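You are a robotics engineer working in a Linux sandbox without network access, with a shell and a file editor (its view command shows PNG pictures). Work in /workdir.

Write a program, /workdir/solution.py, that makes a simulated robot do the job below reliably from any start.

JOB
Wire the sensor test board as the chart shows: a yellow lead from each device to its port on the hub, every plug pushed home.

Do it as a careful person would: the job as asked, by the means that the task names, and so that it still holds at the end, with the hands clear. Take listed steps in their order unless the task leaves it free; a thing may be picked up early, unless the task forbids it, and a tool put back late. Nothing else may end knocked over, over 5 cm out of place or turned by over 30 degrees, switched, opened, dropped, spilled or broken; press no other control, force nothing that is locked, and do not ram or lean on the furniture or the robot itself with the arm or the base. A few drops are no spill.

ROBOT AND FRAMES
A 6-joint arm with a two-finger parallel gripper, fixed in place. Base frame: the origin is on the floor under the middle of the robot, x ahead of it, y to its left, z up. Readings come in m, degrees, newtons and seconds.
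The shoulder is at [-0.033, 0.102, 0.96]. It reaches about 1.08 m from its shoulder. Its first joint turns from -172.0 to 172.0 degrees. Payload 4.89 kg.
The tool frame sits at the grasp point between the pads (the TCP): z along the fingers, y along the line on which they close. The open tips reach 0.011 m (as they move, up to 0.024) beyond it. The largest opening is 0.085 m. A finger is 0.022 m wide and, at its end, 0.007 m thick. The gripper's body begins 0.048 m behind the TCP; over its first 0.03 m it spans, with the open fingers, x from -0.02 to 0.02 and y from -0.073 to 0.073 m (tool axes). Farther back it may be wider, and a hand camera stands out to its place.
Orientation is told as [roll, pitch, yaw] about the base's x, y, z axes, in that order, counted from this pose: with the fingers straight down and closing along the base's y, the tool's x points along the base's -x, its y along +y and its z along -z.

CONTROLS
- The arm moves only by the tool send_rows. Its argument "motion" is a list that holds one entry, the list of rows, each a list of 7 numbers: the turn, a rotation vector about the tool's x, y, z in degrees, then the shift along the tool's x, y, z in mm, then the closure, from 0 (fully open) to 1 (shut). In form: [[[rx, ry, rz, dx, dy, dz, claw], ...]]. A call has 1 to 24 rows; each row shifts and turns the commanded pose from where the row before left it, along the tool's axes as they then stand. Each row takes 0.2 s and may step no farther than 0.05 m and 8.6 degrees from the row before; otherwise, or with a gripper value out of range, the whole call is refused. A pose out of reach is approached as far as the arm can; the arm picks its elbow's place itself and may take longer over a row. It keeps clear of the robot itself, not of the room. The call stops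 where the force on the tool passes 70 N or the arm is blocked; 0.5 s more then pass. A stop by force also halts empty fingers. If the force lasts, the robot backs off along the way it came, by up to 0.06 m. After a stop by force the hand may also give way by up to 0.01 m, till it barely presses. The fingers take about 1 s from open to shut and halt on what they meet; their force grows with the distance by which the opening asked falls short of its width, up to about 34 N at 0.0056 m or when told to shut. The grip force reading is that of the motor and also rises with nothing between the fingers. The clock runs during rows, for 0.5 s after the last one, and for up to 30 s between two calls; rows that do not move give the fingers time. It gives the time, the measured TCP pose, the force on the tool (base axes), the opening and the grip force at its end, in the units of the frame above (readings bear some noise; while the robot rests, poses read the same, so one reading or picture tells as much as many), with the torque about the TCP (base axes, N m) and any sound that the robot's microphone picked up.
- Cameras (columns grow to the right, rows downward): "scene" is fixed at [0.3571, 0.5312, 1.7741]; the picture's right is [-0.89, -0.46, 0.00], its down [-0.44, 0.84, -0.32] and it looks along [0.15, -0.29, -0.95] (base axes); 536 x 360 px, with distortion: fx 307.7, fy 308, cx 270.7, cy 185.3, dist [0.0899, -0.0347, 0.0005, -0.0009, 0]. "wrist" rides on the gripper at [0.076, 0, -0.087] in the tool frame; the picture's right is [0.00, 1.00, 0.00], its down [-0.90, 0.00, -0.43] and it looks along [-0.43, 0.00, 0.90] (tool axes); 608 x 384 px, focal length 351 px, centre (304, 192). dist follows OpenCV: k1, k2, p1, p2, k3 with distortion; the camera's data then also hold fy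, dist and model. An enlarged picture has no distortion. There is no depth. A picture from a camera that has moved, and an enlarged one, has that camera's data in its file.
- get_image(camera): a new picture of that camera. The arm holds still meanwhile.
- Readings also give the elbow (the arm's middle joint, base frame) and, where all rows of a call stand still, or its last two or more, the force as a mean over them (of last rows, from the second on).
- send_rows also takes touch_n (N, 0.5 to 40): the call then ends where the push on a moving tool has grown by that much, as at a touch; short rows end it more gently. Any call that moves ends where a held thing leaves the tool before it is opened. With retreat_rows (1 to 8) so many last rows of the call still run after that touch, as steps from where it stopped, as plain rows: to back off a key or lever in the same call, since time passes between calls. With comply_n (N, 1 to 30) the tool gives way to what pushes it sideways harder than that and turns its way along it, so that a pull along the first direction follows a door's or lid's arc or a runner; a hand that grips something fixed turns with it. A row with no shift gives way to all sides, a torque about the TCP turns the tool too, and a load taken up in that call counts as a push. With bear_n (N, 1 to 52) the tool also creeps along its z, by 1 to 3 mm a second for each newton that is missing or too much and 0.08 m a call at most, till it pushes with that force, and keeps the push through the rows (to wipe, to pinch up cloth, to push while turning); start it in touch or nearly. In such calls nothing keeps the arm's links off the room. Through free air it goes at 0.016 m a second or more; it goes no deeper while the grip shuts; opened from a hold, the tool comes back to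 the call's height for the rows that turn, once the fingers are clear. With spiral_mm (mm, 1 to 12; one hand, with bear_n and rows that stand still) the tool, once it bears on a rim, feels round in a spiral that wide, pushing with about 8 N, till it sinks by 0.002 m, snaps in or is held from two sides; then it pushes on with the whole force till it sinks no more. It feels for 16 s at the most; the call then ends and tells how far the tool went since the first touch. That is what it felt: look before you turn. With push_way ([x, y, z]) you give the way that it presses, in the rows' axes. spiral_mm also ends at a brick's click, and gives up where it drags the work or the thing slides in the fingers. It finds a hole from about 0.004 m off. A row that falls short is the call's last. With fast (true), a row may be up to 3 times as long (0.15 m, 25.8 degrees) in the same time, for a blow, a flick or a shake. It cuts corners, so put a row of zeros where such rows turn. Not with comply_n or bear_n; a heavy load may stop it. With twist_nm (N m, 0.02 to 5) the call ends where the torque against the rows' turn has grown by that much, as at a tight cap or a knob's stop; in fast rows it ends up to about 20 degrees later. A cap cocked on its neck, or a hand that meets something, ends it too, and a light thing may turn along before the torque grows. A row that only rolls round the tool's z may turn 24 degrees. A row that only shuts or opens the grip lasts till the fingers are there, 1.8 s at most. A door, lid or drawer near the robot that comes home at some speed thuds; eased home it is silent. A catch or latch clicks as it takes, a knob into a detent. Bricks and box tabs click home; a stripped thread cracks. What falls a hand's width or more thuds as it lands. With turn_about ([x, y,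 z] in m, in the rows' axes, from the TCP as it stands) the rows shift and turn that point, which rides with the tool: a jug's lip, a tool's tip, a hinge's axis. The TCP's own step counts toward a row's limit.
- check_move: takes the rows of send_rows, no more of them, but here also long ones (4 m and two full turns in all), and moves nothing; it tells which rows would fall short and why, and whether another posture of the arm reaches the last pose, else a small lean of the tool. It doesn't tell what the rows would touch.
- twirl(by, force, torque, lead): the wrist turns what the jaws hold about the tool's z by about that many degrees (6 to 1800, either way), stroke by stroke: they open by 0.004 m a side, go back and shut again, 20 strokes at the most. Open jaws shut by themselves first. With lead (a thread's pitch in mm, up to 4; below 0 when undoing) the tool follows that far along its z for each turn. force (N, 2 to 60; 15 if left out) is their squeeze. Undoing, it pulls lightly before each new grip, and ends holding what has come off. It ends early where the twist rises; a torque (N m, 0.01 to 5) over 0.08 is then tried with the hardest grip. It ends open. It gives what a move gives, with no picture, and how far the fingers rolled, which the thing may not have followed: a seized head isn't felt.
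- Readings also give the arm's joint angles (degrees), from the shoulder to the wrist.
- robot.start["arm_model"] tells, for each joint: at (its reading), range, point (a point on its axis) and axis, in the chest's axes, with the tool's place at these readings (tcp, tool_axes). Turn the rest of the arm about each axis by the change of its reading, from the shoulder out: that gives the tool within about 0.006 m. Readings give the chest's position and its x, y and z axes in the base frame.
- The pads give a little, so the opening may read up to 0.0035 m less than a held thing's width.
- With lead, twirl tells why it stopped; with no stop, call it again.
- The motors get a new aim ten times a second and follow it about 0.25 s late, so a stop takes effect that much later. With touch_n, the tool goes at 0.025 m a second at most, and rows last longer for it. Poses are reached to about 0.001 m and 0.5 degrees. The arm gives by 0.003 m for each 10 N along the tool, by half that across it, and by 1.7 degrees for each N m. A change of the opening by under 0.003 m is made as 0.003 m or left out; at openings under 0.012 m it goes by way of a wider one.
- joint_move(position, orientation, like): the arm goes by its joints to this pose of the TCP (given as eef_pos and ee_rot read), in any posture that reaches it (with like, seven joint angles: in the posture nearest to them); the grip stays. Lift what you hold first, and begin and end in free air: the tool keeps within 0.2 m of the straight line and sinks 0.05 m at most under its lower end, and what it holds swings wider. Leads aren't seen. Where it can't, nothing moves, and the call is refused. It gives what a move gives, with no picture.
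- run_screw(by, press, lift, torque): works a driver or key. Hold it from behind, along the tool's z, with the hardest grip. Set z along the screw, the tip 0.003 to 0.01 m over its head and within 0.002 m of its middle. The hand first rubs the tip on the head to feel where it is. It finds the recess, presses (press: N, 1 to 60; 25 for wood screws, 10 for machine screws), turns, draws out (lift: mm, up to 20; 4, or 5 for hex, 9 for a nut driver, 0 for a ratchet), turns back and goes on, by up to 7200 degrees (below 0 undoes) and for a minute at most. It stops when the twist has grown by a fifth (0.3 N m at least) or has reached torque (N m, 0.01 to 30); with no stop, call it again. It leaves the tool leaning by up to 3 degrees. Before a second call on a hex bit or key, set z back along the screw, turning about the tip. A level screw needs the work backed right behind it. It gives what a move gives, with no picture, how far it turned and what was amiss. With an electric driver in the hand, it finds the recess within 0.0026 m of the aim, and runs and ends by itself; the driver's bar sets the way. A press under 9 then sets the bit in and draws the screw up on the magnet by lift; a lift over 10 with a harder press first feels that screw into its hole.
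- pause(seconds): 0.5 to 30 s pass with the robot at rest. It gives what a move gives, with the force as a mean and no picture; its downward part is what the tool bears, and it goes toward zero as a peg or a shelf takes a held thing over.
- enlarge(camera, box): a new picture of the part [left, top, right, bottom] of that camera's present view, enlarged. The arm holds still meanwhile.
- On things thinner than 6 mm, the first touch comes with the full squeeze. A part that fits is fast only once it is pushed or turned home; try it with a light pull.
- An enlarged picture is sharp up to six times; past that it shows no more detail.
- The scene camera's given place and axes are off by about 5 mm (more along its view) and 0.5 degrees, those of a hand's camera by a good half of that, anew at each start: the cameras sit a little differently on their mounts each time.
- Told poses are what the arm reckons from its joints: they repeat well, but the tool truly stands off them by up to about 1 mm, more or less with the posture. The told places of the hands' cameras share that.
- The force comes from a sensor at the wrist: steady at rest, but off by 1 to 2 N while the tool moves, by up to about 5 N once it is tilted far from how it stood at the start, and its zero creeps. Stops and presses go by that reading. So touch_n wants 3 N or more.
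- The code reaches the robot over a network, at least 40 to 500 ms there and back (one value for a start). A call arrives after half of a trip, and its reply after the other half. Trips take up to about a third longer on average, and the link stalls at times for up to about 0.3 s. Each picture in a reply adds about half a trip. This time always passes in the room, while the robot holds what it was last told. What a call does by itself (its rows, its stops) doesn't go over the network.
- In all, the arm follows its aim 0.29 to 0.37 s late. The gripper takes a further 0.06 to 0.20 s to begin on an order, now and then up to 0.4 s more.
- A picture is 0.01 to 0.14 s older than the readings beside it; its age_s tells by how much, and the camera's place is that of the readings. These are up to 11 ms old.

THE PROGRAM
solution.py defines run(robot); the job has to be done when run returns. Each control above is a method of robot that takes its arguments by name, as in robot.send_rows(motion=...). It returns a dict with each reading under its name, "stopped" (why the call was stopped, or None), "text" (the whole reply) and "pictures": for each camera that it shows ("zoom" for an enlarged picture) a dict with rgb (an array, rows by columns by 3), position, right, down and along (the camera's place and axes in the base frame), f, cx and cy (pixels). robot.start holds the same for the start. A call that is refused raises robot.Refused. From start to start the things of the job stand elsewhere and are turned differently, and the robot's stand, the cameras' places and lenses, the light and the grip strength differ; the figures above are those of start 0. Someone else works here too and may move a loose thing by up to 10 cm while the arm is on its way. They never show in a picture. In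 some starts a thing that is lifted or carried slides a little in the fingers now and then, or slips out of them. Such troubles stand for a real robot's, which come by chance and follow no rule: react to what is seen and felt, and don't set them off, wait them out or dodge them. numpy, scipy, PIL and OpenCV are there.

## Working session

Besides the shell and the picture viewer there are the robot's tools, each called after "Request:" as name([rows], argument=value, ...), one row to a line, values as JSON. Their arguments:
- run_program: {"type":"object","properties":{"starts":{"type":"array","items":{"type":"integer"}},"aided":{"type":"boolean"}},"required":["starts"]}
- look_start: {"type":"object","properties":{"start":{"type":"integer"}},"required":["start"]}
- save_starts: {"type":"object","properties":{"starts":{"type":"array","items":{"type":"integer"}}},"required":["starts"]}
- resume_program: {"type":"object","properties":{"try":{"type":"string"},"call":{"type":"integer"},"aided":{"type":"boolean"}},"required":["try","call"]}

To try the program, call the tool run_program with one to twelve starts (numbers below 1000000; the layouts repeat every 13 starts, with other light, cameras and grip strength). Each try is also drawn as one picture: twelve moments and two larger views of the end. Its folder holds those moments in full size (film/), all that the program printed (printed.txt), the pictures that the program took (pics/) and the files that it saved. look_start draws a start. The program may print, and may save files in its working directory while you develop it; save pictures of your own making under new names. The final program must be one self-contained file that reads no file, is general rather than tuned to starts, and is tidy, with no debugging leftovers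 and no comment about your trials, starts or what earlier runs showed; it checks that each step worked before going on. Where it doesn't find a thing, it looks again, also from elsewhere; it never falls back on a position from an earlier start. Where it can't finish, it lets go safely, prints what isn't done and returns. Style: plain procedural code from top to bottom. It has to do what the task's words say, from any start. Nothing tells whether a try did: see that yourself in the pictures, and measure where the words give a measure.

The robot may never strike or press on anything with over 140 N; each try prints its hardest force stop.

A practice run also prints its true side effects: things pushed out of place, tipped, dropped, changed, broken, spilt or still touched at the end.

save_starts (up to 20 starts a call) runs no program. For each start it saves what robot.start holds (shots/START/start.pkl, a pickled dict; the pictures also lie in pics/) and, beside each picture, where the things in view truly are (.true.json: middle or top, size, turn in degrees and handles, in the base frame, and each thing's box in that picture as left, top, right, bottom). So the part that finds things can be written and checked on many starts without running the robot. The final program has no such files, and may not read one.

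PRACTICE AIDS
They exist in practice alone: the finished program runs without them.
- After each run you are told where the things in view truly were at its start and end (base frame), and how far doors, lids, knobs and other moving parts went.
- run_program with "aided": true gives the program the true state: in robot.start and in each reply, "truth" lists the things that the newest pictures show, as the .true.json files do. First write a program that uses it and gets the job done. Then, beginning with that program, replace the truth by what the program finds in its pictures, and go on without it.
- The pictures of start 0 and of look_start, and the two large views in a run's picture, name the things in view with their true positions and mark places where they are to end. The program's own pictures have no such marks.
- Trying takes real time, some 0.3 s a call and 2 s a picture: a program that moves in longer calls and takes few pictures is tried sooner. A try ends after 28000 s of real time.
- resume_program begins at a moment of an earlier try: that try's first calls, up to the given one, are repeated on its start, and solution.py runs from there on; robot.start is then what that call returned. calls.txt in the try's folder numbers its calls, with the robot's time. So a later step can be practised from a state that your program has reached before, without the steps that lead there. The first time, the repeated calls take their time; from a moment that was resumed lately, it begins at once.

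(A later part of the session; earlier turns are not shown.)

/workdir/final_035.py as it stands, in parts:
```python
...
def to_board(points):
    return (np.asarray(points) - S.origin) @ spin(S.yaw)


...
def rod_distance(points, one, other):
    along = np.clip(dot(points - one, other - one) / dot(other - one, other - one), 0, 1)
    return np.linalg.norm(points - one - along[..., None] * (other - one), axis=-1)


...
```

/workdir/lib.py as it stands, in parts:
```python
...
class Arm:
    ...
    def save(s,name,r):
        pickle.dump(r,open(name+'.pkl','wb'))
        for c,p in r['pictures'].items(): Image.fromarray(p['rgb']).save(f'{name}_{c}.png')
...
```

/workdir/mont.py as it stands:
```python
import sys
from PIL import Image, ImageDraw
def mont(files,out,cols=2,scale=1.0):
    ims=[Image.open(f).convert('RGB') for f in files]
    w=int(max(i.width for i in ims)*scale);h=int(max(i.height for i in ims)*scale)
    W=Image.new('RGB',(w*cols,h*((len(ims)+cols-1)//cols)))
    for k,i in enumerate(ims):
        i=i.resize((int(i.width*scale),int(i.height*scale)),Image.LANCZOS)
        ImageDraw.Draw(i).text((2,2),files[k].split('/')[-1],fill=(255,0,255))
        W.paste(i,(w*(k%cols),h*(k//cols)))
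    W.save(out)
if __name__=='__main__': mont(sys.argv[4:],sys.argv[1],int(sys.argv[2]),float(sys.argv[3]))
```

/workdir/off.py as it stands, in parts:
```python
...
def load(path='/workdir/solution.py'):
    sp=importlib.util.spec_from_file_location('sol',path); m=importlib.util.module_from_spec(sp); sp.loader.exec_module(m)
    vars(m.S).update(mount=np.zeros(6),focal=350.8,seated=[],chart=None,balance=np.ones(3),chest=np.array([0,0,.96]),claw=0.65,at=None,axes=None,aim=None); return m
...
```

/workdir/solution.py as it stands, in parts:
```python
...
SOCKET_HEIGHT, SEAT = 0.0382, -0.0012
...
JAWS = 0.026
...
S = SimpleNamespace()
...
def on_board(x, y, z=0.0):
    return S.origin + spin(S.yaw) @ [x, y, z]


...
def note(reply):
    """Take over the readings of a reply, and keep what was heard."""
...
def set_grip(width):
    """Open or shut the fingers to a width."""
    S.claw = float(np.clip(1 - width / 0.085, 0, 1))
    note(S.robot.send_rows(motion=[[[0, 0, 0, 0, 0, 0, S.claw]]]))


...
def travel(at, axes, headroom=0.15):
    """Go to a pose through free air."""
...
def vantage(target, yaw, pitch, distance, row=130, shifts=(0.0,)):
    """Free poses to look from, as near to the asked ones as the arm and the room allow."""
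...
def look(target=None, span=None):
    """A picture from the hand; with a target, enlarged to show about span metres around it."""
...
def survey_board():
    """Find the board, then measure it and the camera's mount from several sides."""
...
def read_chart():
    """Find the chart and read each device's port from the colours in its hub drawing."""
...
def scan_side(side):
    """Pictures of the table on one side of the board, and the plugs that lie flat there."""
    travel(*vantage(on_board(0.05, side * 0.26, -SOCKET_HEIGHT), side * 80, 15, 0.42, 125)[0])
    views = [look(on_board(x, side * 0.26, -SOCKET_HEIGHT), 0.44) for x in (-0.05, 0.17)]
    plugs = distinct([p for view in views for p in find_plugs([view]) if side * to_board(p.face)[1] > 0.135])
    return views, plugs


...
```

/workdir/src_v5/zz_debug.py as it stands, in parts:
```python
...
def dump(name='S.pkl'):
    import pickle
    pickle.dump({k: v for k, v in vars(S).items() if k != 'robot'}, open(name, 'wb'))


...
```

View /workdir/v/end_7003.png

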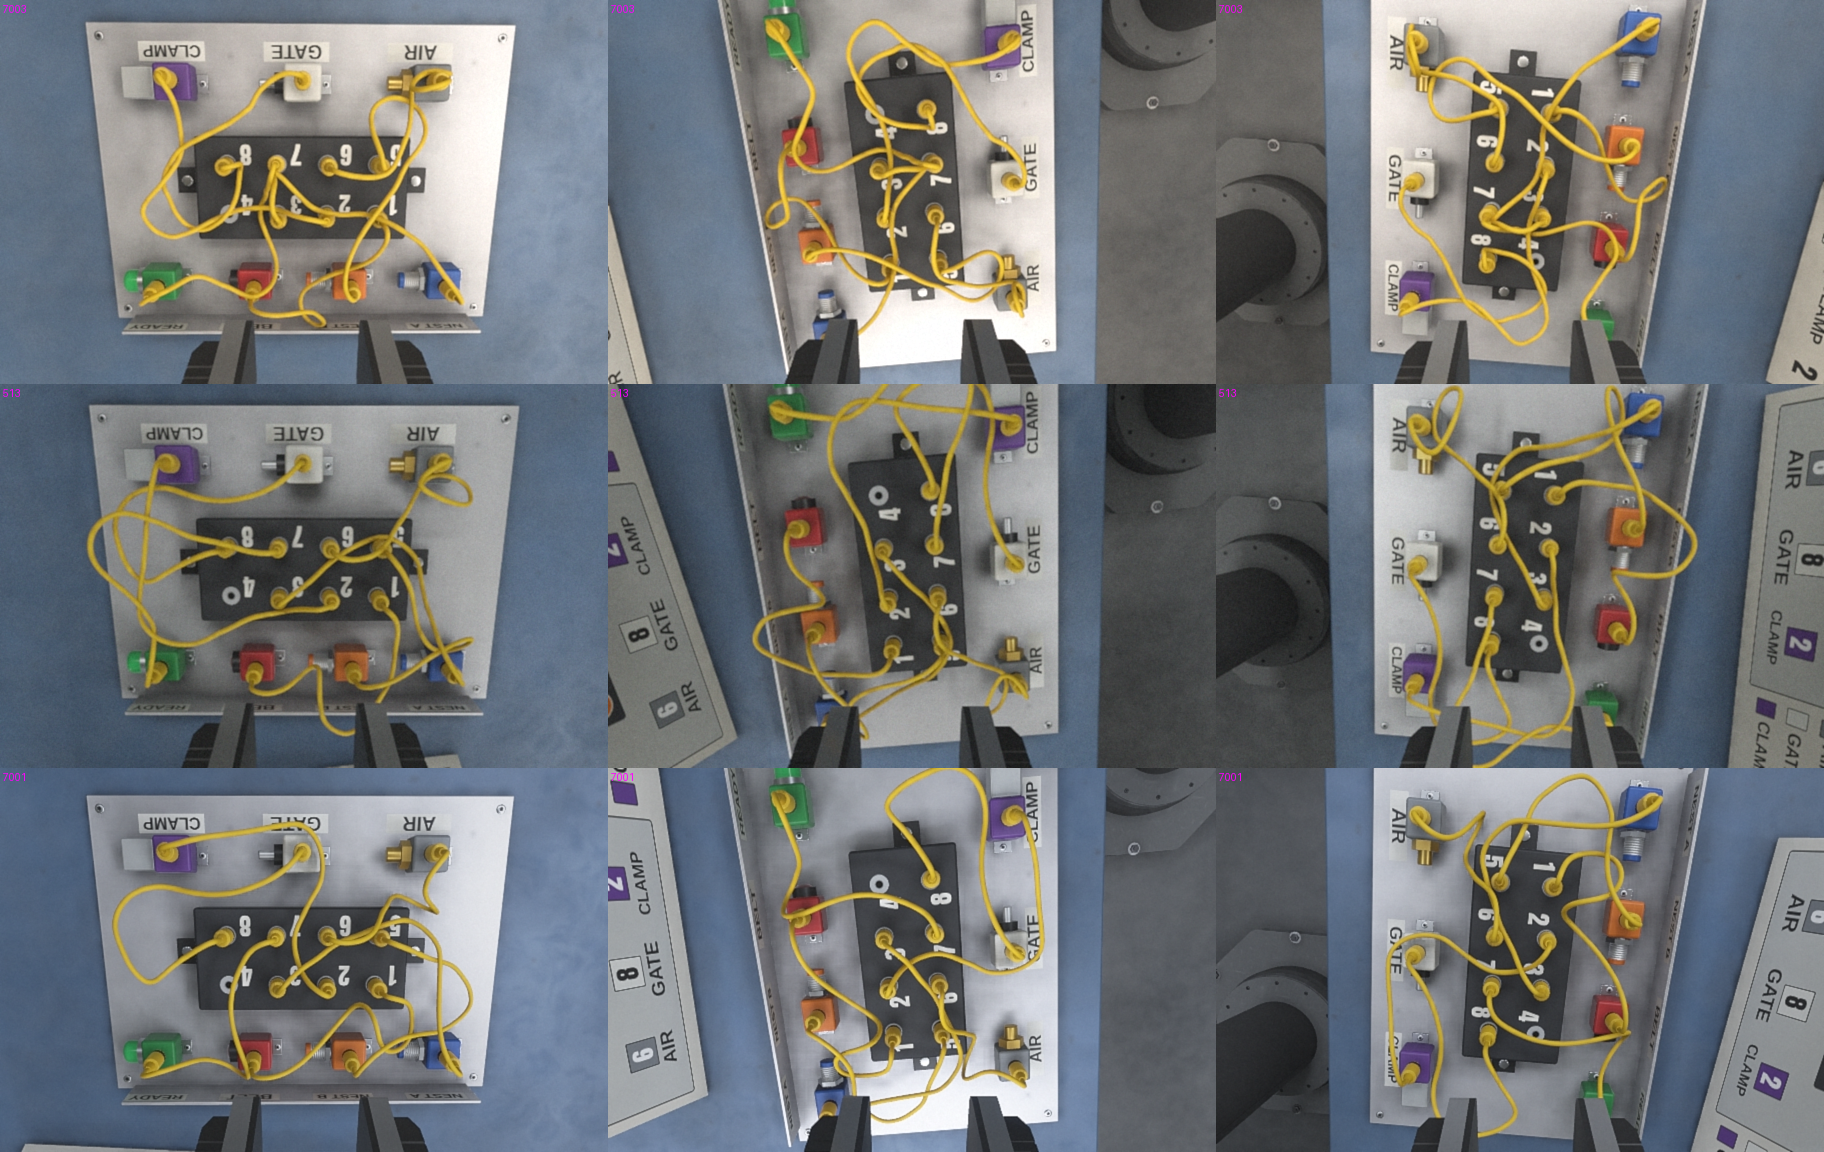

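View /workdir/runs/041_start7003/film.png

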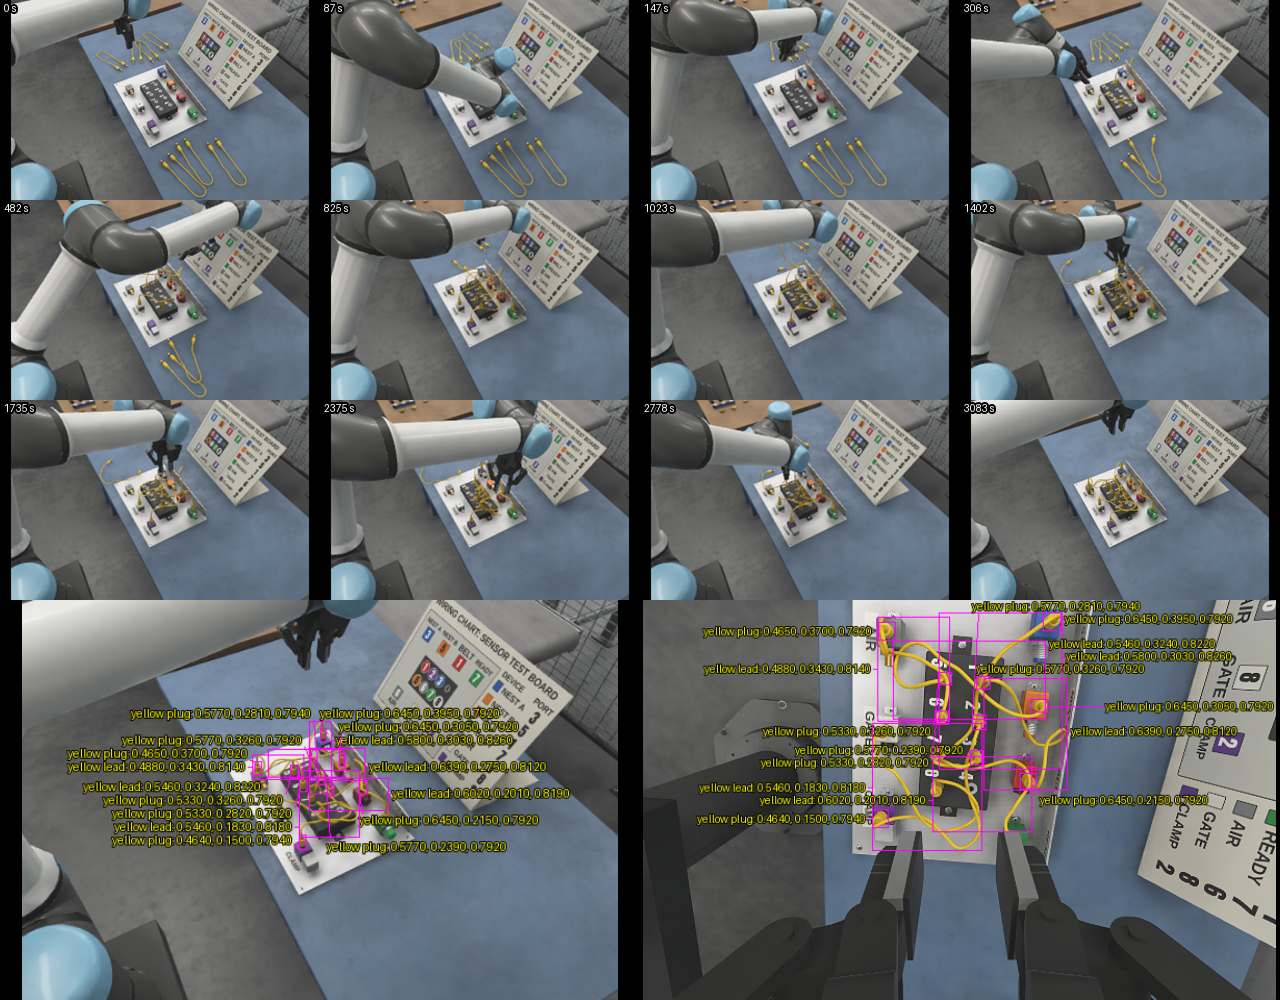

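```bash
cd /workdir && ls runs/041_start7003/pics/*.png | sed 's/.*\///' | awk -F_ '{printf "%s ",$1}' | tr ' ' '\n' | sort -n | awk '$1<700' | tr '\n' ' '; python3 mont.py v/m.png 4 0.72 $(ls runs/041_start7003/pics/*.png | awk -F/ '{split($NF,a,"_"); n=a[1]+0; if ((n>=24 && n<=50) || (n>=180 && n<=235)) print}' | head -28)
```

```text
000 000 002 003 006 008 011 013 016 018 021 022 026 027 031 032 035 037 040 042 054 056 069 070 074 077 080 082 084 087 094 096 109 110 112 114 117 119 130 132 142 143 147 149 152 154 156 158 165 168 178 179 181 183 186 188 198 200 210 211 214 216 219 221 224 226 239 241 243 245 252 254 265 266 268 270 272 274 284 286 297 299 309 310 313 315 317 319 321 323 330 332 343 344 346 348 350 352 361 364 374 376 386 387 390 392 394 396 398 400 406 408 417 418 421 423 426 428 439 441 443 446 449 450 453 455 495 497 500 502 505 506 509 511 543 555 557 560 562 564 566 569 571 572 574 576 606 608 636 638 641 643 645 649 651 653 654 656 658 673 675 686 688 697 698 
```

View /workdir/v/m.png

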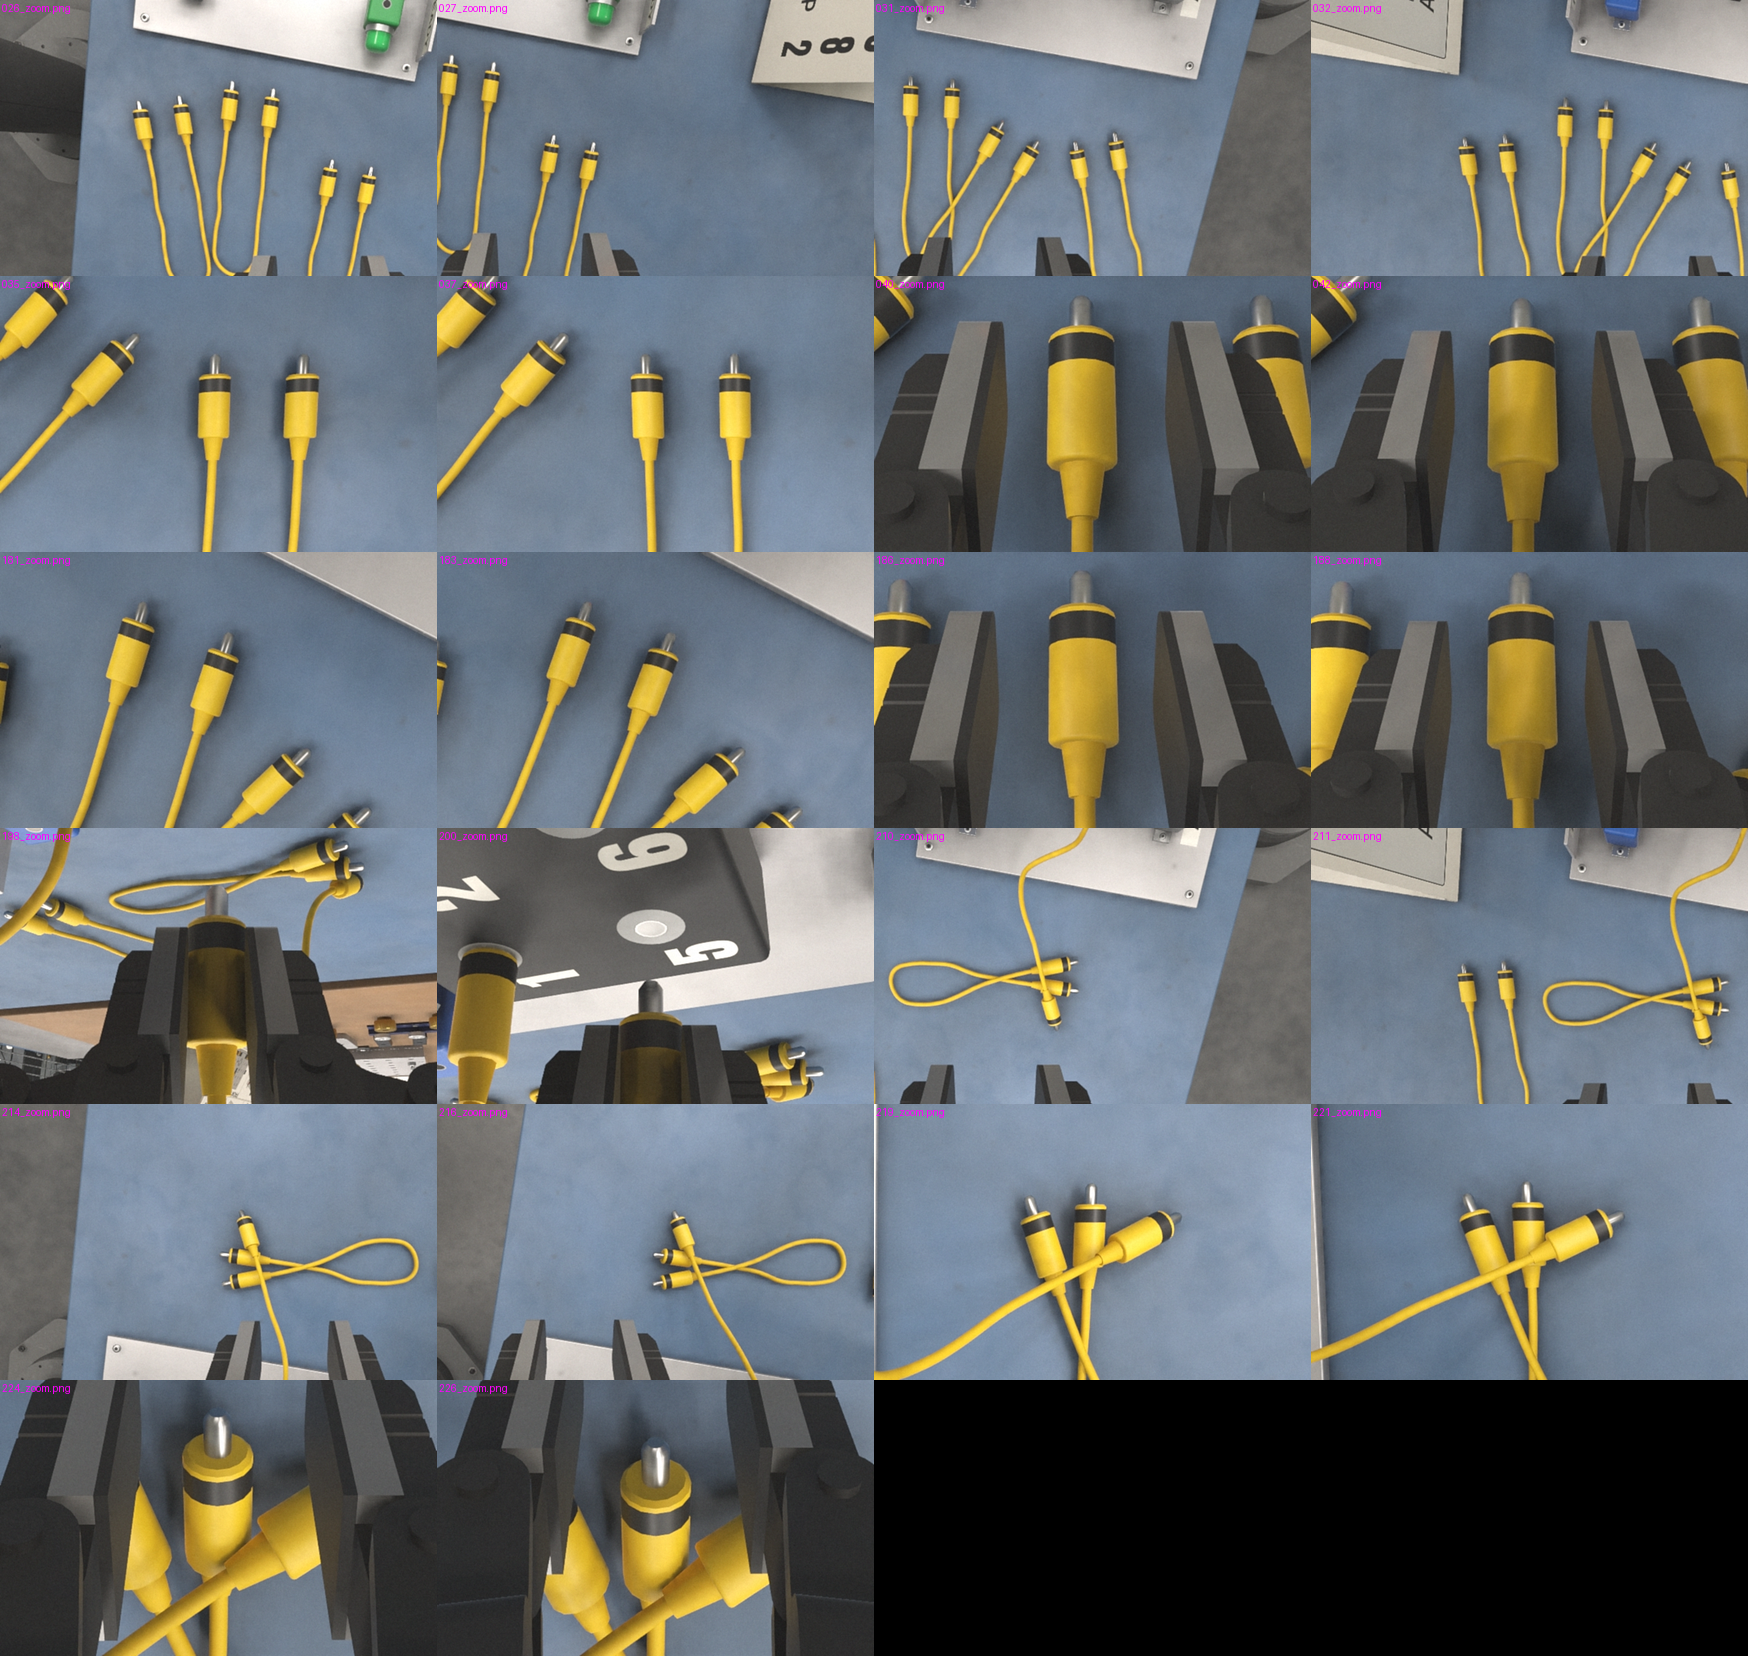

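```bash
cd /workdir && cat > probe_cross.py <<'E'


def run(robot):
    import pickle
    S.robot, S.chest, S.focal = robot, np.array(robot.start["chest position"]), robot.start["pictures"]["wrist"]["f"]
    S.table, S.origin, S.chart, S.pairs = S.chest[2] - 0.22, None, None, {}
    S.mount, S.balance = np.zeros(6), np.ones(3)
    S.claw, S.held, S.heard, S.popped = 0.0, None, "", False
    S.seated, S.sides, S.resting, S.stray, S.fallen = [], {}, [], None, False
    S.setbacks, S.attempt = 0, 0
    note(robot.start)
    S.aim = (S.at, S.axes)
    survey_board()
    S.pairs = read_chart()
    set_grip(JAWS)
    out = {}
    for side in (-1, 1):
        views, plugs = scan_side(side)
        out[side] = dict(views=views, plugs=plugs)
        for tag, yaw, pitch in (("a", 80, 15), ("b", 80, 30)):
            try:
                travel(*vantage(on_board(0.07, side * 0.38, -SOCKET_HEIGHT), side * yaw, pitch, 0.42, 135)[0])
            except Trouble as t:
                print(side, tag, t)
                continue
            out[side][tag] = [look(on_board(x, side * 0.38, -SOCKET_HEIGHT), 0.44) for x in (-0.04, 0.18)]
    pickle.dump((out, {k: v for k, v in vars(S).items() if k != "robot"}), open("cross.pkl", "wb"))
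E
cat final_035.py probe_cross.py > solution.py
```

```text
(no output)
```

Request:
run_program(starts=[9,7,6,5,1,10,22,20], aided=true)

```text
start 9: the program ran to its end; ended at 64 s after 38 calls; force stops 0; side effects: none; picture: runs/042_start9/film.png
truly, at the start (base frame, m): yellow lead middle [0.456, 0.632, 0.743]; yellow plug middle [0.475, 0.532, 0.747], turned 29.0 degrees; yellow plug middle [0.512, 0.547, 0.747], turned -167.0 degrees; yellow lead middle [0.619, 0.64, 0.744]; yellow plug middle [0.565, 0.553, 0.747], turned 23.0 degrees; yellow plug middle [0.603, 0.54, 0.747], turned -113.0 degrees; yellow lead middle [0.656, 0.612, 0.744]; yellow plug middle [0.646, 0.51, 0.747], turned -175.0 degrees; yellow plug middle [0.686, 0.515, 0.747], turned -175.0 degrees; yellow lead middle [0.734, 0.661, 0.743]; yellow plug middle [0.738, 0.559, 0.747], turned 20.0 degrees; yellow plug middle [0.777, 0.568, 0.747], turned -175.0 degrees; yellow lead middle [0.481, -0.106, 0.743]; yellow plug middle [0.434, -0.016, 0.747], turned 25.0 degrees; yellow plug middle [0.472, -0.004, 0.747], turned 72.0 degrees; yellow lead middle [0.538, -0.083, 0.743]
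truly, at the end (base frame, m): yellow lead middle [0.456, 0.632, 0.743]; yellow plug middle [0.475, 0.532, 0.747], turned 29.0 degrees; yellow plug middle [0.512, 0.547, 0.747], turned -167.0 degrees; yellow lead middle [0.619, 0.64, 0.744]; yellow plug middle [0.565, 0.553, 0.747], turned 23.0 degrees; yellow plug middle [0.603, 0.54, 0.747], turned -113.0 degrees; yellow lead middle [0.656, 0.612, 0.744]; yellow plug middle [0.646, 0.51, 0.747], turned -175.0 degrees; yellow plug middle [0.686, 0.515, 0.747], turned -175.0 degrees; yellow lead middle [0.734, 0.661, 0.743]; yellow plug middle [0.738, 0.559, 0.747], turned 20.0 degrees; yellow plug middle [0.777, 0.568, 0.747], turned -175.0 degrees; yellow lead middle [0.481, -0.106, 0.743]; yellow plug middle [0.434, -0.016, 0.747], turned 25.0 degrees; yellow plug middle [0.472, -0.004, 0.747], turned 72.0 degrees; yellow lead middle [0.538, -0.083, 0.743]

start 7: the program ran to its end; ended at 63 s after 38 calls; force stops 0; side effects: none; picture: runs/042_start7/film.png
truly, at the start (base frame, m): yellow lead middle [0.453, 0.705, 0.743]; yellow plug middle [0.421, 0.609, 0.747], turned -1.0 degrees; yellow plug middle [0.46, 0.604, 0.747], turned 163.0 degrees; yellow lead middle [0.581, 0.694, 0.745]; yellow plug middle [0.52, 0.611, 0.747], turned 154.0 degrees; yellow plug middle [0.557, 0.596, 0.747], turned 162.0 degrees; yellow lead middle [0.608, 0.643, 0.743]; yellow plug middle [0.6, 0.542, 0.747], turned 16.0 degrees; yellow plug middle [0.639, 0.546, 0.747], turned 176.0 degrees; yellow lead middle [0.741, 0.687, 0.743]; yellow plug middle [0.687, 0.601, 0.747], turned -14.0 degrees; yellow plug middle [0.725, 0.587, 0.747], turned 150.0 degrees; yellow lead middle [0.437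, -0.04, 0.743]; yellow plug middle [0.466, 0.058, 0.747], turned 161.0 degrees; yellow lead middle [0.592, -0.082, 0.743]; yellow plug middle [0.555, 0.013, 0.747], turned 19.0 degrees
truly, at the end (base frame, m): yellow lead middle [0.453, 0.705, 0.743]; yellow plug middle [0.421, 0.609, 0.747], turned -1.0 degrees; yellow plug middle [0.46, 0.604, 0.747], turned 163.0 degrees; yellow lead middle [0.581, 0.694, 0.745]; yellow plug middle [0.52, 0.611, 0.747], turned 154.0 degrees; yellow plug middle [0.557, 0.596, 0.747], turned 162.0 degrees; yellow lead middle [0.608, 0.643, 0.743]; yellow plug middle [0.6, 0.542, 0.747], turned 16.0 degrees; yellow plug middle [0.639, 0.546, 0.747], turned 176.0 degrees; yellow lead middle [0.741, 0.687, 0.743]; yellow plug middle [0.687, 0.601, 0.747], turned -14.0 degrees; yellow plug middle [0.725, 0.587, 0.747], turned 150.0 degrees; yellow lead middle [0.437, -0.04, 0.743]; yellow plug middle [0.426, 0.062, 0.747], turned 3.0 degrees; yellow plug middle [0.466, 0.058, 0.747], turned 161.0 degrees; yellow lead middle [0.592, -0.082, 0.743]

start 6: the program ran to its end; ended at 63 s after 38 calls; force stops 0; side effects: none; picture: runs/042_start6/film.png
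truly, at the start (base frame, m): yellow lead middle [0.512, 0.56, 0.743]; yellow plug middle [0.464, 0.47, 0.747], turned -9.0 degrees; yellow plug middle [0.502, 0.459, 0.747], turned 151.0 degrees; yellow lead middle [0.59, 0.62, 0.744]; yellow plug middle [0.553, 0.517, 0.747], turned 162.0 degrees; yellow plug middle [0.59, 0.527, 0.747], turned -179.0 degrees; yellow lead middle [0.643, 0.613, 0.744]; yellow plug middle [0.646, 0.513, 0.747], turned 14.0 degrees; yellow plug middle [0.683, 0.518, 0.747], turned 15.0 degrees; yellow lead middle [0.773, 0.571, 0.743]; yellow plug middle [0.729, 0.48, 0.747], turned -8.0 degrees; yellow plug middle [0.767, 0.47, 0.747], turned 157.0 degrees; yellow lead middle [0.527, -0.163, 0.743]; yellow plug middle [0.516, -0.061, 0.747], turned 3.0 degrees; yellow plug middle [0.556, -0.065, 0.747], turned 161.0 degrees; yellow lead middle [0.637, -0.132, 0.743]
truly, at the end (base frame, m): yellow lead middle [0.512, 0.56, 0.743]; yellow plug middle [0.464, 0.47, 0.747], turned -9.0 degrees; yellow plug middle [0.502, 0.459, 0.747], turned 151.0 degrees; yellow lead middle [0.59, 0.62, 0.744]; yellow plug middle [0.553, 0.517, 0.747], turned 162.0 degrees; yellow plug middle [0.59, 0.527, 0.747], turned -179.0 degrees; yellow lead middle [0.643, 0.613, 0.744]; yellow plug middle [0.646, 0.513, 0.747], turned 14.0 degrees; yellow plug middle [0.683, 0.518, 0.747], turned 15.0 degrees; yellow lead middle [0.773, 0.571, 0.743]; yellow plug middle [0.729, 0.48, 0.747], turned -8.0 degrees; yellow plug middle [0.767, 0.47, 0.747], turned 157.0 degrees; yellow lead middle [0.527, -0.163, 0.743]; yellow plug middle [0.516, -0.061, 0.747], turned 3.0 degrees; yellow plug middle [0.556, -0.065, 0.747], turned 161.0 degrees; yellow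 lead middle [0.637, -0.132, 0.743]

start 5: the program ran to its end; ended at 69 s after 38 calls; force stops 0; side effects: none; picture: runs/042_start5/film.png
truly, at the start (base frame, m): yellow lead middle [0.529, 0.626, 0.743]; yellow plug middle [0.493, 0.531, 0.747], turned -2.0 degrees; yellow plug middle [0.533, 0.525, 0.747], turned 162.0 degrees; yellow lead middle [0.617, 0.649, 0.743]; yellow plug middle [0.597, 0.546, 0.747], turned 21.0 degrees; yellow plug middle [0.626, 0.554, 0.747], turned 26.0 degrees; yellow lead middle [0.7, 0.598, 0.743]; yellow plug middle [0.688, 0.498, 0.747], turned 84.0 degrees; yellow plug middle [0.727, 0.499, 0.747], turned 158.0 degrees; yellow lead middle [0.792, 0.586, 0.743]; yellow plug middle [0.827, 0.491, 0.747], turned 38.0 degrees; yellow plug middle [0.861, 0.512, 0.747], turned -158.0 degrees; yellow lead middle [0.625, -0.099, 0.744]; yellow plug middle [0.553, -0.028, 0.747], turned 36.0 degrees; yellow plug middle [0.585, -0.004, 0.747], turned -1.0 degrees; yellow lead middle [0.653, -0.081, 0.744]
truly, at the end (base frame, m): yellow lead middle [0.529, 0.626, 0.743]; yellow plug middle [0.493, 0.531, 0.747], turned -2.0 degrees; yellow plug middle [0.533, 0.525, 0.747], turned 162.0 degrees; yellow lead middle [0.617, 0.649, 0.743]; yellow plug middle [0.597, 0.546, 0.747], turned 21.0 degrees; yellow plug middle [0.626, 0.554, 0.747], turned 26.0 degrees; yellow lead middle [0.7, 0.598, 0.743]; yellow plug middle [0.688, 0.498, 0.747], turned 84.0 degrees; yellow plug middle [0.727, 0.499, 0.747], turned 158.0 degrees; yellow lead middle [0.792, 0.586, 0.743]; yellow lead middle [0.749, -0.087, 0.743]

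start 1: the program ran to its end; ended at 59 s after 38 calls; force stops 0; side effects: none; picture: runs/042_start1/film.png
truly, at the start (base frame, m): yellow lead middle [0.573, 0.546, 0.743]; yellow plug middle [0.592, 0.446, 0.747], turned 29.0 degrees; yellow plug middle [0.629, 0.461, 0.747], turned -167.0 degrees; yellow lead middle [0.684, 0.577, 0.743]; yellow plug middle [0.709, 0.479, 0.747], turned 32.0 degrees; yellow plug middle [0.745, 0.496, 0.747], turned -163.0 degrees; yellow lead middle [0.915, 0.49, 0.743]; yellow plug middle [0.914, 0.388, 0.747], turned 17.0 degrees; yellow plug middle [0.953, 0.396, 0.747], turned -178.0 degrees; yellow lead middle [0.812, 0.545, 0.743]; yellow plug middle [0.786, 0.447, 0.747], turned 3.0 degrees; yellow plug middle [0.826, 0.444, 0.747], turned 167.0 degrees; yellow lead middle [0.575, -0.136, 0.743]; yellow plug middle [0.606, -0.039, 0.747], turned -20.0 degrees; yellow plug middle [0.641, -0.058, 0.747], turned 138.0 degrees; yellow lead middle [0.78, -0.168, 0.745]
truly, at the end (base frame, m): yellow lead middle [0.573, 0.546, 0.743]; yellow plug middle [0.592, 0.446, 0.747], turned 29.0 degrees; yellow plug middle [0.629, 0.461, 0.747], turned -167.0 degrees; yellow lead middle [0.684, 0.577, 0.743]; yellow plug middle [0.709, 0.479, 0.747], turned 32.0 degrees; yellow plug middle [0.745, 0.496, 0.747], turned -163.0 degrees; yellow lead middle [0.915, 0.49, 0.743]; yellow plug middle [0.914, 0.388, 0.747], turned 17.0 degrees; yellow plug middle [0.953, 0.396, 0.747], turned -178.0 degrees; yellow lead middle [0.812, 0.545, 0.743]; yellow plug middle [0.786, 0.447, 0.747], turned 3.0 degrees; yellow plug middle [0.826, 0.444, 0.747], turned 167.0 degrees; yellow lead middle [0.575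, -0.136, 0.743]; yellow plug middle [0.606, -0.039, 0.747], turned -20.0 degrees; yellow plug middle [0.641, -0.058, 0.747], turned 138.0 degrees; yellow lead middle [0.78, -0.168, 0.745]

start 10: the program ran to its end; ended at 63 s after 38 calls; force stops 0; side effects: none; picture: runs/042_start10/film.png
truly, at the start (base frame, m): yellow lead middle [0.447, 0.63, 0.743]; yellow plug middle [0.462, 0.53, 0.747], turned 28.0 degrees; yellow plug middle [0.499, 0.543, 0.747], turned -168.0 degrees; yellow lead middle [0.639, 0.656, 0.743]; yellow plug middle [0.594, 0.564, 0.747], turned -8.0 degrees; yellow plug middle [0.632, 0.554, 0.747], turned 156.0 degrees; yellow lead middle [0.783, 0.503, 0.743]; yellow plug middle [0.811, 0.405, 0.747], turned 38.0 degrees; yellow plug middle [0.847, 0.424, 0.747], turned -166.0 degrees; yellow lead middle [0.756, 0.635, 0.743]; yellow plug middle [0.781, 0.536, 0.747], turned 32.0 degrees; yellow plug middle [0.819, 0.555, 0.747], turned -164.0 degrees; yellow lead middle [0.559, -0.129, 0.743]; yellow plug middle [0.538, -0.029, 0.747], turned 9.0 degrees; yellow plug middle [0.578, -0.029, 0.747], turned 167.0 degrees; yellow lead middle [0.661, -0.072, 0.743]
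truly, at the end (base frame, m): yellow lead middle [0.447, 0.63, 0.743]; yellow plug middle [0.462, 0.53, 0.747], turned 28.0 degrees; yellow plug middle [0.499, 0.543, 0.747], turned -168.0 degrees; yellow lead middle [0.639, 0.656, 0.743]; yellow plug middle [0.594, 0.564, 0.747], turned -8.0 degrees; yellow plug middle [0.632, 0.554, 0.747], turned 156.0 degrees; yellow lead middle [0.783, 0.503, 0.743]; yellow plug middle [0.811, 0.405, 0.747], turned 38.0 degrees; yellow plug middle [0.847, 0.424, 0.747], turned -166.0 degrees; yellow lead middle [0.756, 0.635, 0.743]; yellow plug middle [0.781, 0.536, 0.747], turned 32.0 degrees; yellow plug middle [0.819, 0.555, 0.747], turned -164.0 degrees; yellow lead middle [0.559, -0.129, 0.743]; yellow plug middle [0.538, -0.029, 0.747], turned 9.0 degrees; yellow plug middle [0.578, -0.029, 0.747], turned 167.0 degrees; yellow lead middle [0.661, -0.072, 0.743]

start 22: the program ran to its end; ended at 55 s after 38 calls; force stops 0; side effects: none; picture: runs/042_start22/film.png
truly, at the start (base frame, m): yellow lead middle [0.456, 0.632, 0.743]; yellow plug middle [0.475, 0.532, 0.747], turned 29.0 degrees; yellow plug middle [0.512, 0.547, 0.747], turned -167.0 degrees; yellow lead middle [0.619, 0.64, 0.744]; yellow plug middle [0.565, 0.553, 0.747], turned 23.0 degrees; yellow plug middle [0.603, 0.54, 0.747], turned -113.0 degrees; yellow lead middle [0.656, 0.612, 0.744]; yellow plug middle [0.646, 0.51, 0.747], turned -175.0 degrees; yellow plug middle [0.686, 0.515, 0.747], turned -175.0 degrees; yellow lead middle [0.734, 0.661, 0.743]; yellow plug middle [0.738, 0.559, 0.747], turned 20.0 degrees; yellow plug middle [0.777, 0.568, 0.747], turned -175.0 degrees; yellow lead middle [0.481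, -0.106, 0.743]; yellow plug middle [0.434, -0.016, 0.747], turned 25.0 degrees; yellow plug middle [0.472, -0.004, 0.747], turned 72.0 degrees; yellow lead middle [0.538, -0.083, 0.743]
truly, at the end (base frame, m): yellow lead middle [0.456, 0.632, 0.743]; yellow plug middle [0.475, 0.532, 0.747], turned 29.0 degrees; yellow plug middle [0.512, 0.547, 0.747], turned -167.0 degrees; yellow lead middle [0.619, 0.64, 0.744]; yellow plug middle [0.565, 0.553, 0.747], turned 23.0 degrees; yellow plug middle [0.603, 0.54, 0.747], turned -113.0 degrees; yellow lead middle [0.656, 0.612, 0.744]; yellow plug middle [0.646, 0.51, 0.747], turned -175.0 degrees; yellow plug middle [0.686, 0.515, 0.747], turned -175.0 degrees; yellow lead middle [0.734, 0.661, 0.743]; yellow plug middle [0.738, 0.559, 0.747], turned 20.0 degrees; yellow plug middle [0.777, 0.568, 0.747], turned -175.0 degrees; yellow lead middle [0.481, -0.106, 0.743]; yellow plug middle [0.434, -0.016, 0.747], turned 25.0 degrees; yellow plug middle [0.472, -0.004, 0.747], turned 72.0 degrees; yellow lead middle [0.538, -0.083, 0.743]

start 20: the program ran to its end; ended at 71 s after 38 calls; force stops 0; side effects: none; picture: runs/042_start20/film.png
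truly, at the start (base frame, m): yellow lead middle [0.453, 0.705, 0.743]; yellow plug middle [0.421, 0.609, 0.747], turned -1.0 degrees; yellow plug middle [0.46, 0.604, 0.747], turned 163.0 degrees; yellow lead middle [0.581, 0.694, 0.745]; yellow plug middle [0.52, 0.611, 0.747], turned 154.0 degrees; yellow plug middle [0.557, 0.596, 0.747], turned 162.0 degrees; yellow lead middle [0.608, 0.643, 0.743]; yellow plug middle [0.6, 0.542, 0.747], turned 16.0 degrees; yellow plug middle [0.639, 0.546, 0.747], turned 176.0 degrees; yellow lead middle [0.741, 0.687, 0.743]; yellow plug middle [0.687, 0.601, 0.747], turned -14.0 degrees; yellow plug middle [0.725, 0.587, 0.747], turned 150.0 degrees; yellow lead middle [0.437, -0.04, 0.743]; yellow plug middle [0.426, 0.062, 0.747], turned 3.0 degrees; yellow plug middle [0.466, 0.058, 0.747], turned 161.0 degrees; yellow lead middle [0.592, -0.082, 0.743]
truly, at the end (base frame, m): yellow lead middle [0.453, 0.705, 0.743]; yellow plug middle [0.421, 0.609, 0.747], turned -1.0 degrees; yellow plug middle [0.46, 0.604, 0.747], turned 163.0 degrees; yellow lead middle [0.581, 0.694, 0.745]; yellow plug middle [0.52, 0.611, 0.747], turned 154.0 degrees; yellow plug middle [0.557, 0.596, 0.747], turned 162.0 degrees; yellow lead middle [0.608, 0.643, 0.743]; yellow plug middle [0.6, 0.542, 0.747], turned 16.0 degrees; yellow plug middle [0.639, 0.546, 0.747], turned 176.0 degrees; yellow lead middle [0.741, 0.687, 0.743]; yellow plug middle [0.687, 0.601, 0.747], turned -14.0 degrees; yellow plug middle [0.725, 0.587, 0.747], turned 150.0 degrees; yellow lead middle [0.437, -0.04, 0.743]; yellow plug middle [0.426, 0.062, 0.747], turned 3.0 degrees; yellow plug middle [0.466, 0.058, 0.747], turned 161.0 degrees; yellow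 lead middle [0.592, -0.082, 0.743]
```

```bash
cd /workdir && cp final_035.py solution.py && cat > showcross.py <<'E'
import sys,pickle,numpy as np
from PIL import Image, ImageDraw
rows=[]
for spec in sys.argv[2:]:
    s,side=spec.split(':'); out,S=pickle.load(open(f'runs/042_start{s}/cross.pkl','rb'))
    o=out[int(side)]; rows.append((spec,o['views'][:1]+o[sys.argv[1]]))
W=Image.new('RGB',(608*3,384*len(rows)))
for r,(spec,vs) in enumerate(rows):
    for c,v in enumerate(vs):
        i=Image.fromarray(v.rgb.astype(np.uint8)).resize((608,384)); ImageDraw.Draw(i).text((3,3),spec,fill=(255,0,255)); W.paste(i,(608*c,384*r))
W.save('v/m.png')
E
python3 showcross.py a 9:1 7:1 6:1 5:1
```

```text
(no output)
```

View /workdir/v/m.png

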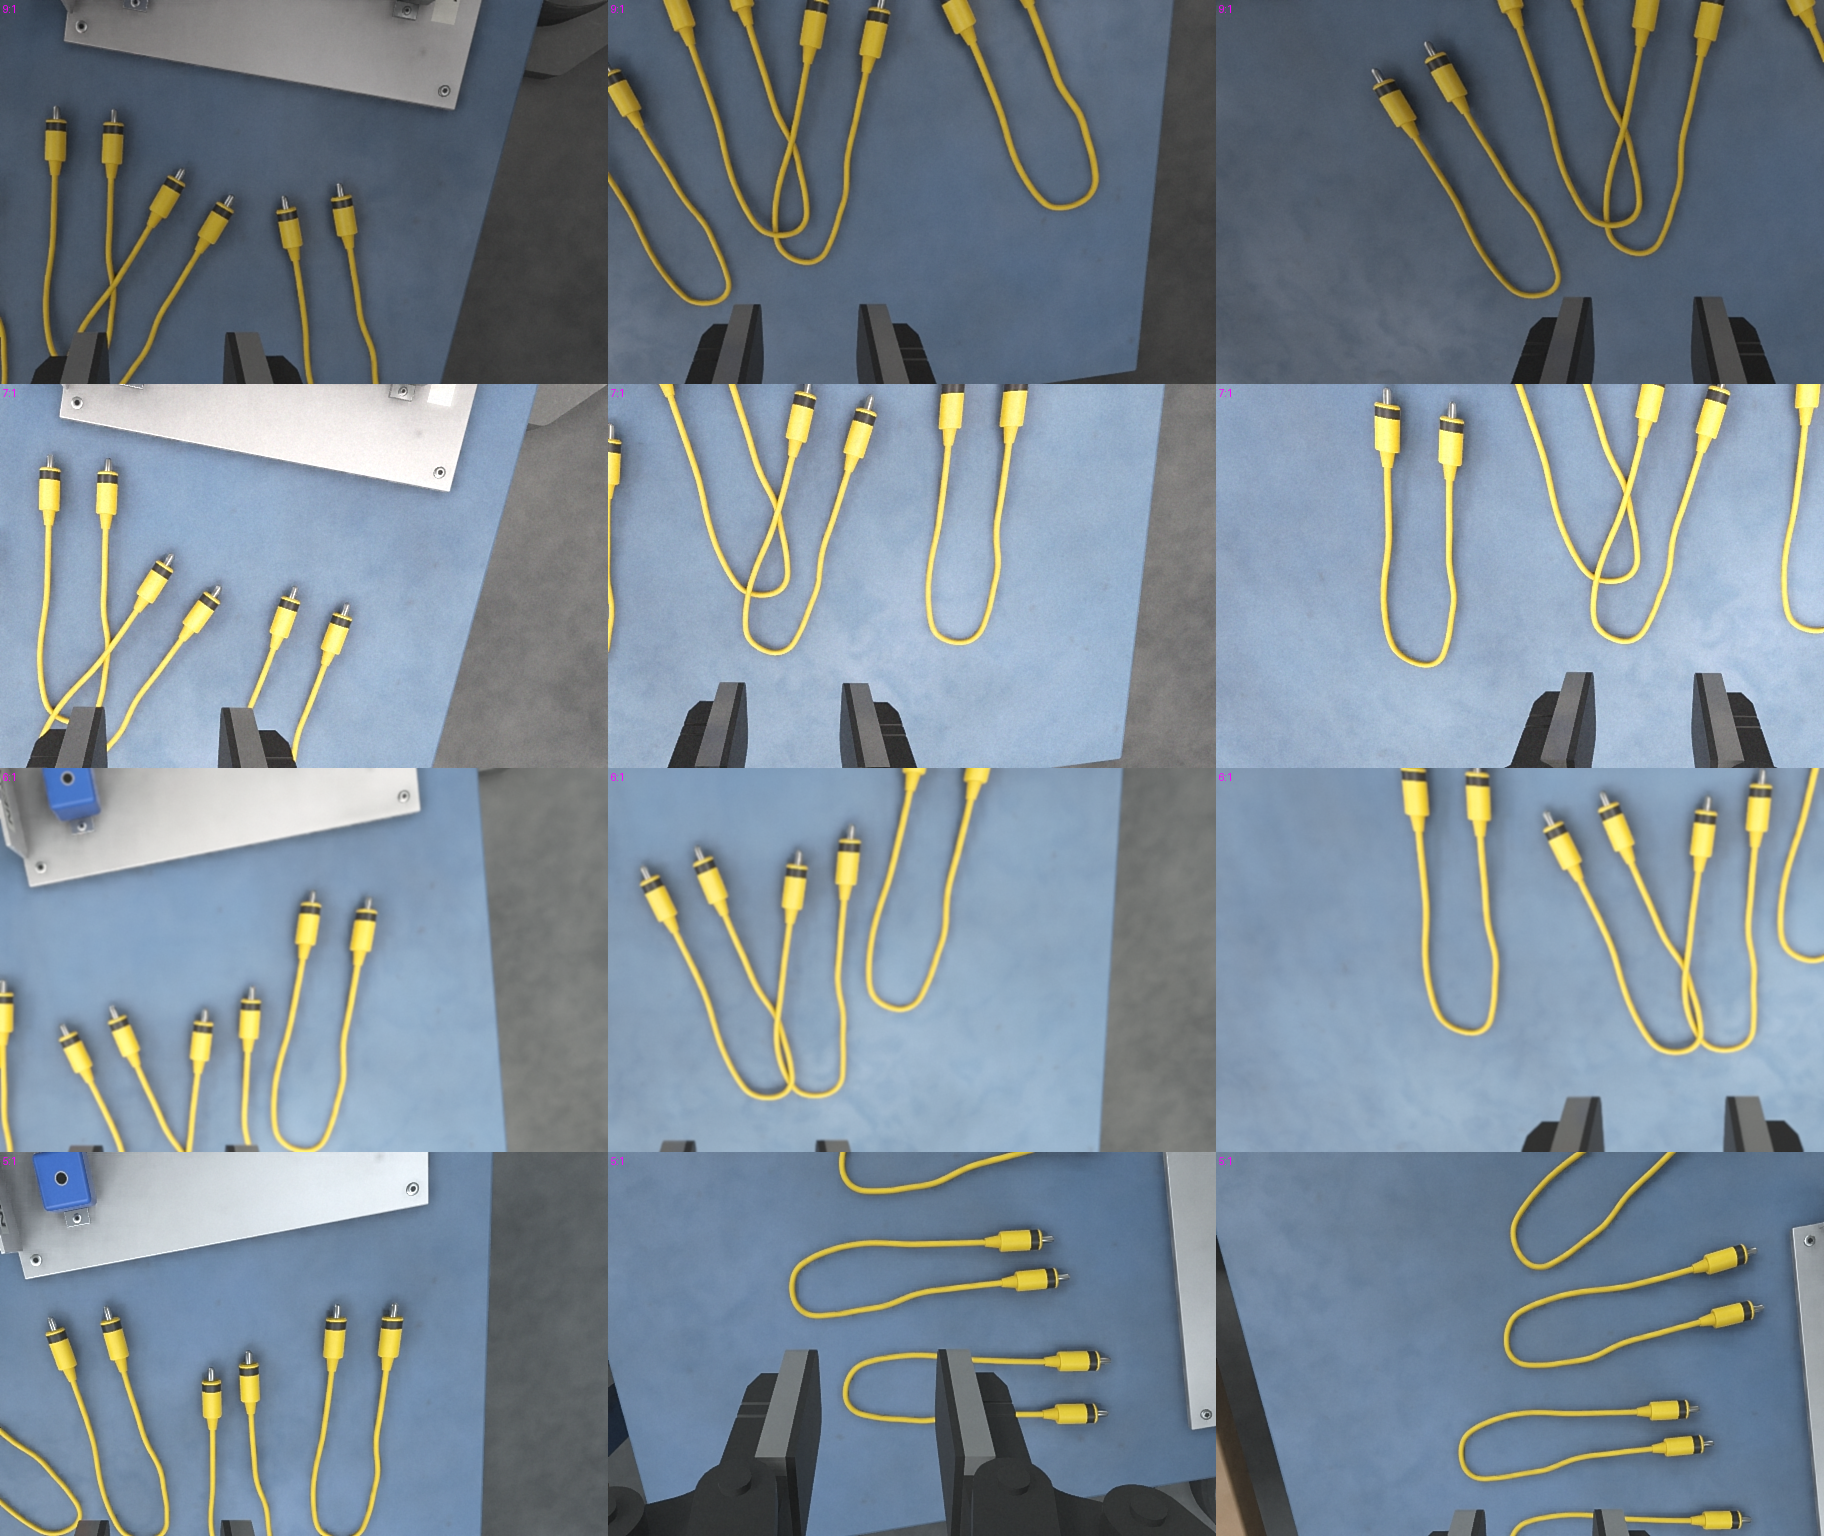

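```bash
cd /workdir && python3 showcross.py a 5:-1 1:-1 9:-1 10:1 && cat > t30.py <<'E'
import pickle,numpy as np,off
m=off.load('/workdir/final_035.py')
for s in (9,22,7,20,6,5,1,10):
    out,S=pickle.load(open(f'runs/042_start{s}/cross.pkl','rb')); vars(m.S).update(S)
    for side in (-1,1):
        pl=sorted(out[side]['plugs'],key=lambda p:p.face[0]); row=[]
        for p in pl:
            ts=np.arange(0.04,0.2,0.005); pts=p.face-ts[:,None]*p.way
            d=np.min([m.rod_distance(pts,q.face,q.face-0.17*q.way) for q in pl if q is not p],axis=0)
            hit=ts[d<0.008]
            row.append(f"{m.to_board(p.face)[0]*100:.0f}:{hit[0]*100 if len(hit) else 99:.0f}")
        print(s,side,' '.join(row))
E
python3 t30.py
```

```text
9 -1 -13:99 -9:14 -4:16 0:99 7:99 11:99
9 1 -7:99 -4:99 1:99 4:9 9:11 13:99 19:99 23:99
22 -1 -12:99 -9:14 -4:16 0:99 7:99 11:99
22 1 -7:99 -4:99 0:99 4:9 9:11 13:99 19:99 22:99
7 -1 -8:99 -4:99 5:99 9:99 12:99 16:99
7 1 -9:99 -5:99 1:99 5:7 10:12 14:19 18:99 21:99
20 -1 -8:99 -4:99 5:99 9:99 12:99 16:99
20 1 -9:99 -5:99 1:99 5:7 10:12 14:19 18:99 21:99
6 -1 -4:99 0:99 5:99 8:99 15:7 18:6
6 1 -9:99 -6:99 -0:99 3:10 9:12 13:17 17:99 21:99
5 -1 -6:99 -3:9 4:10 8:15 13:99 17:99
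5 1 -11:99 -7:99 -1:99 2:99 8:99 12:99 23:99 26:99
1 -1 -9:99 -6:99 2:12 5:9 15:13 18:17
1 1 -11:99 -7:99 1:99 5:99 8:99 12:99 21:99 25:99
10 -1 -7:99 -3:99 4:99 8:99 12:99 16:99
10 1 -14:99 -10:99 -2:99 2:99 18:4 22:99 25:12
```

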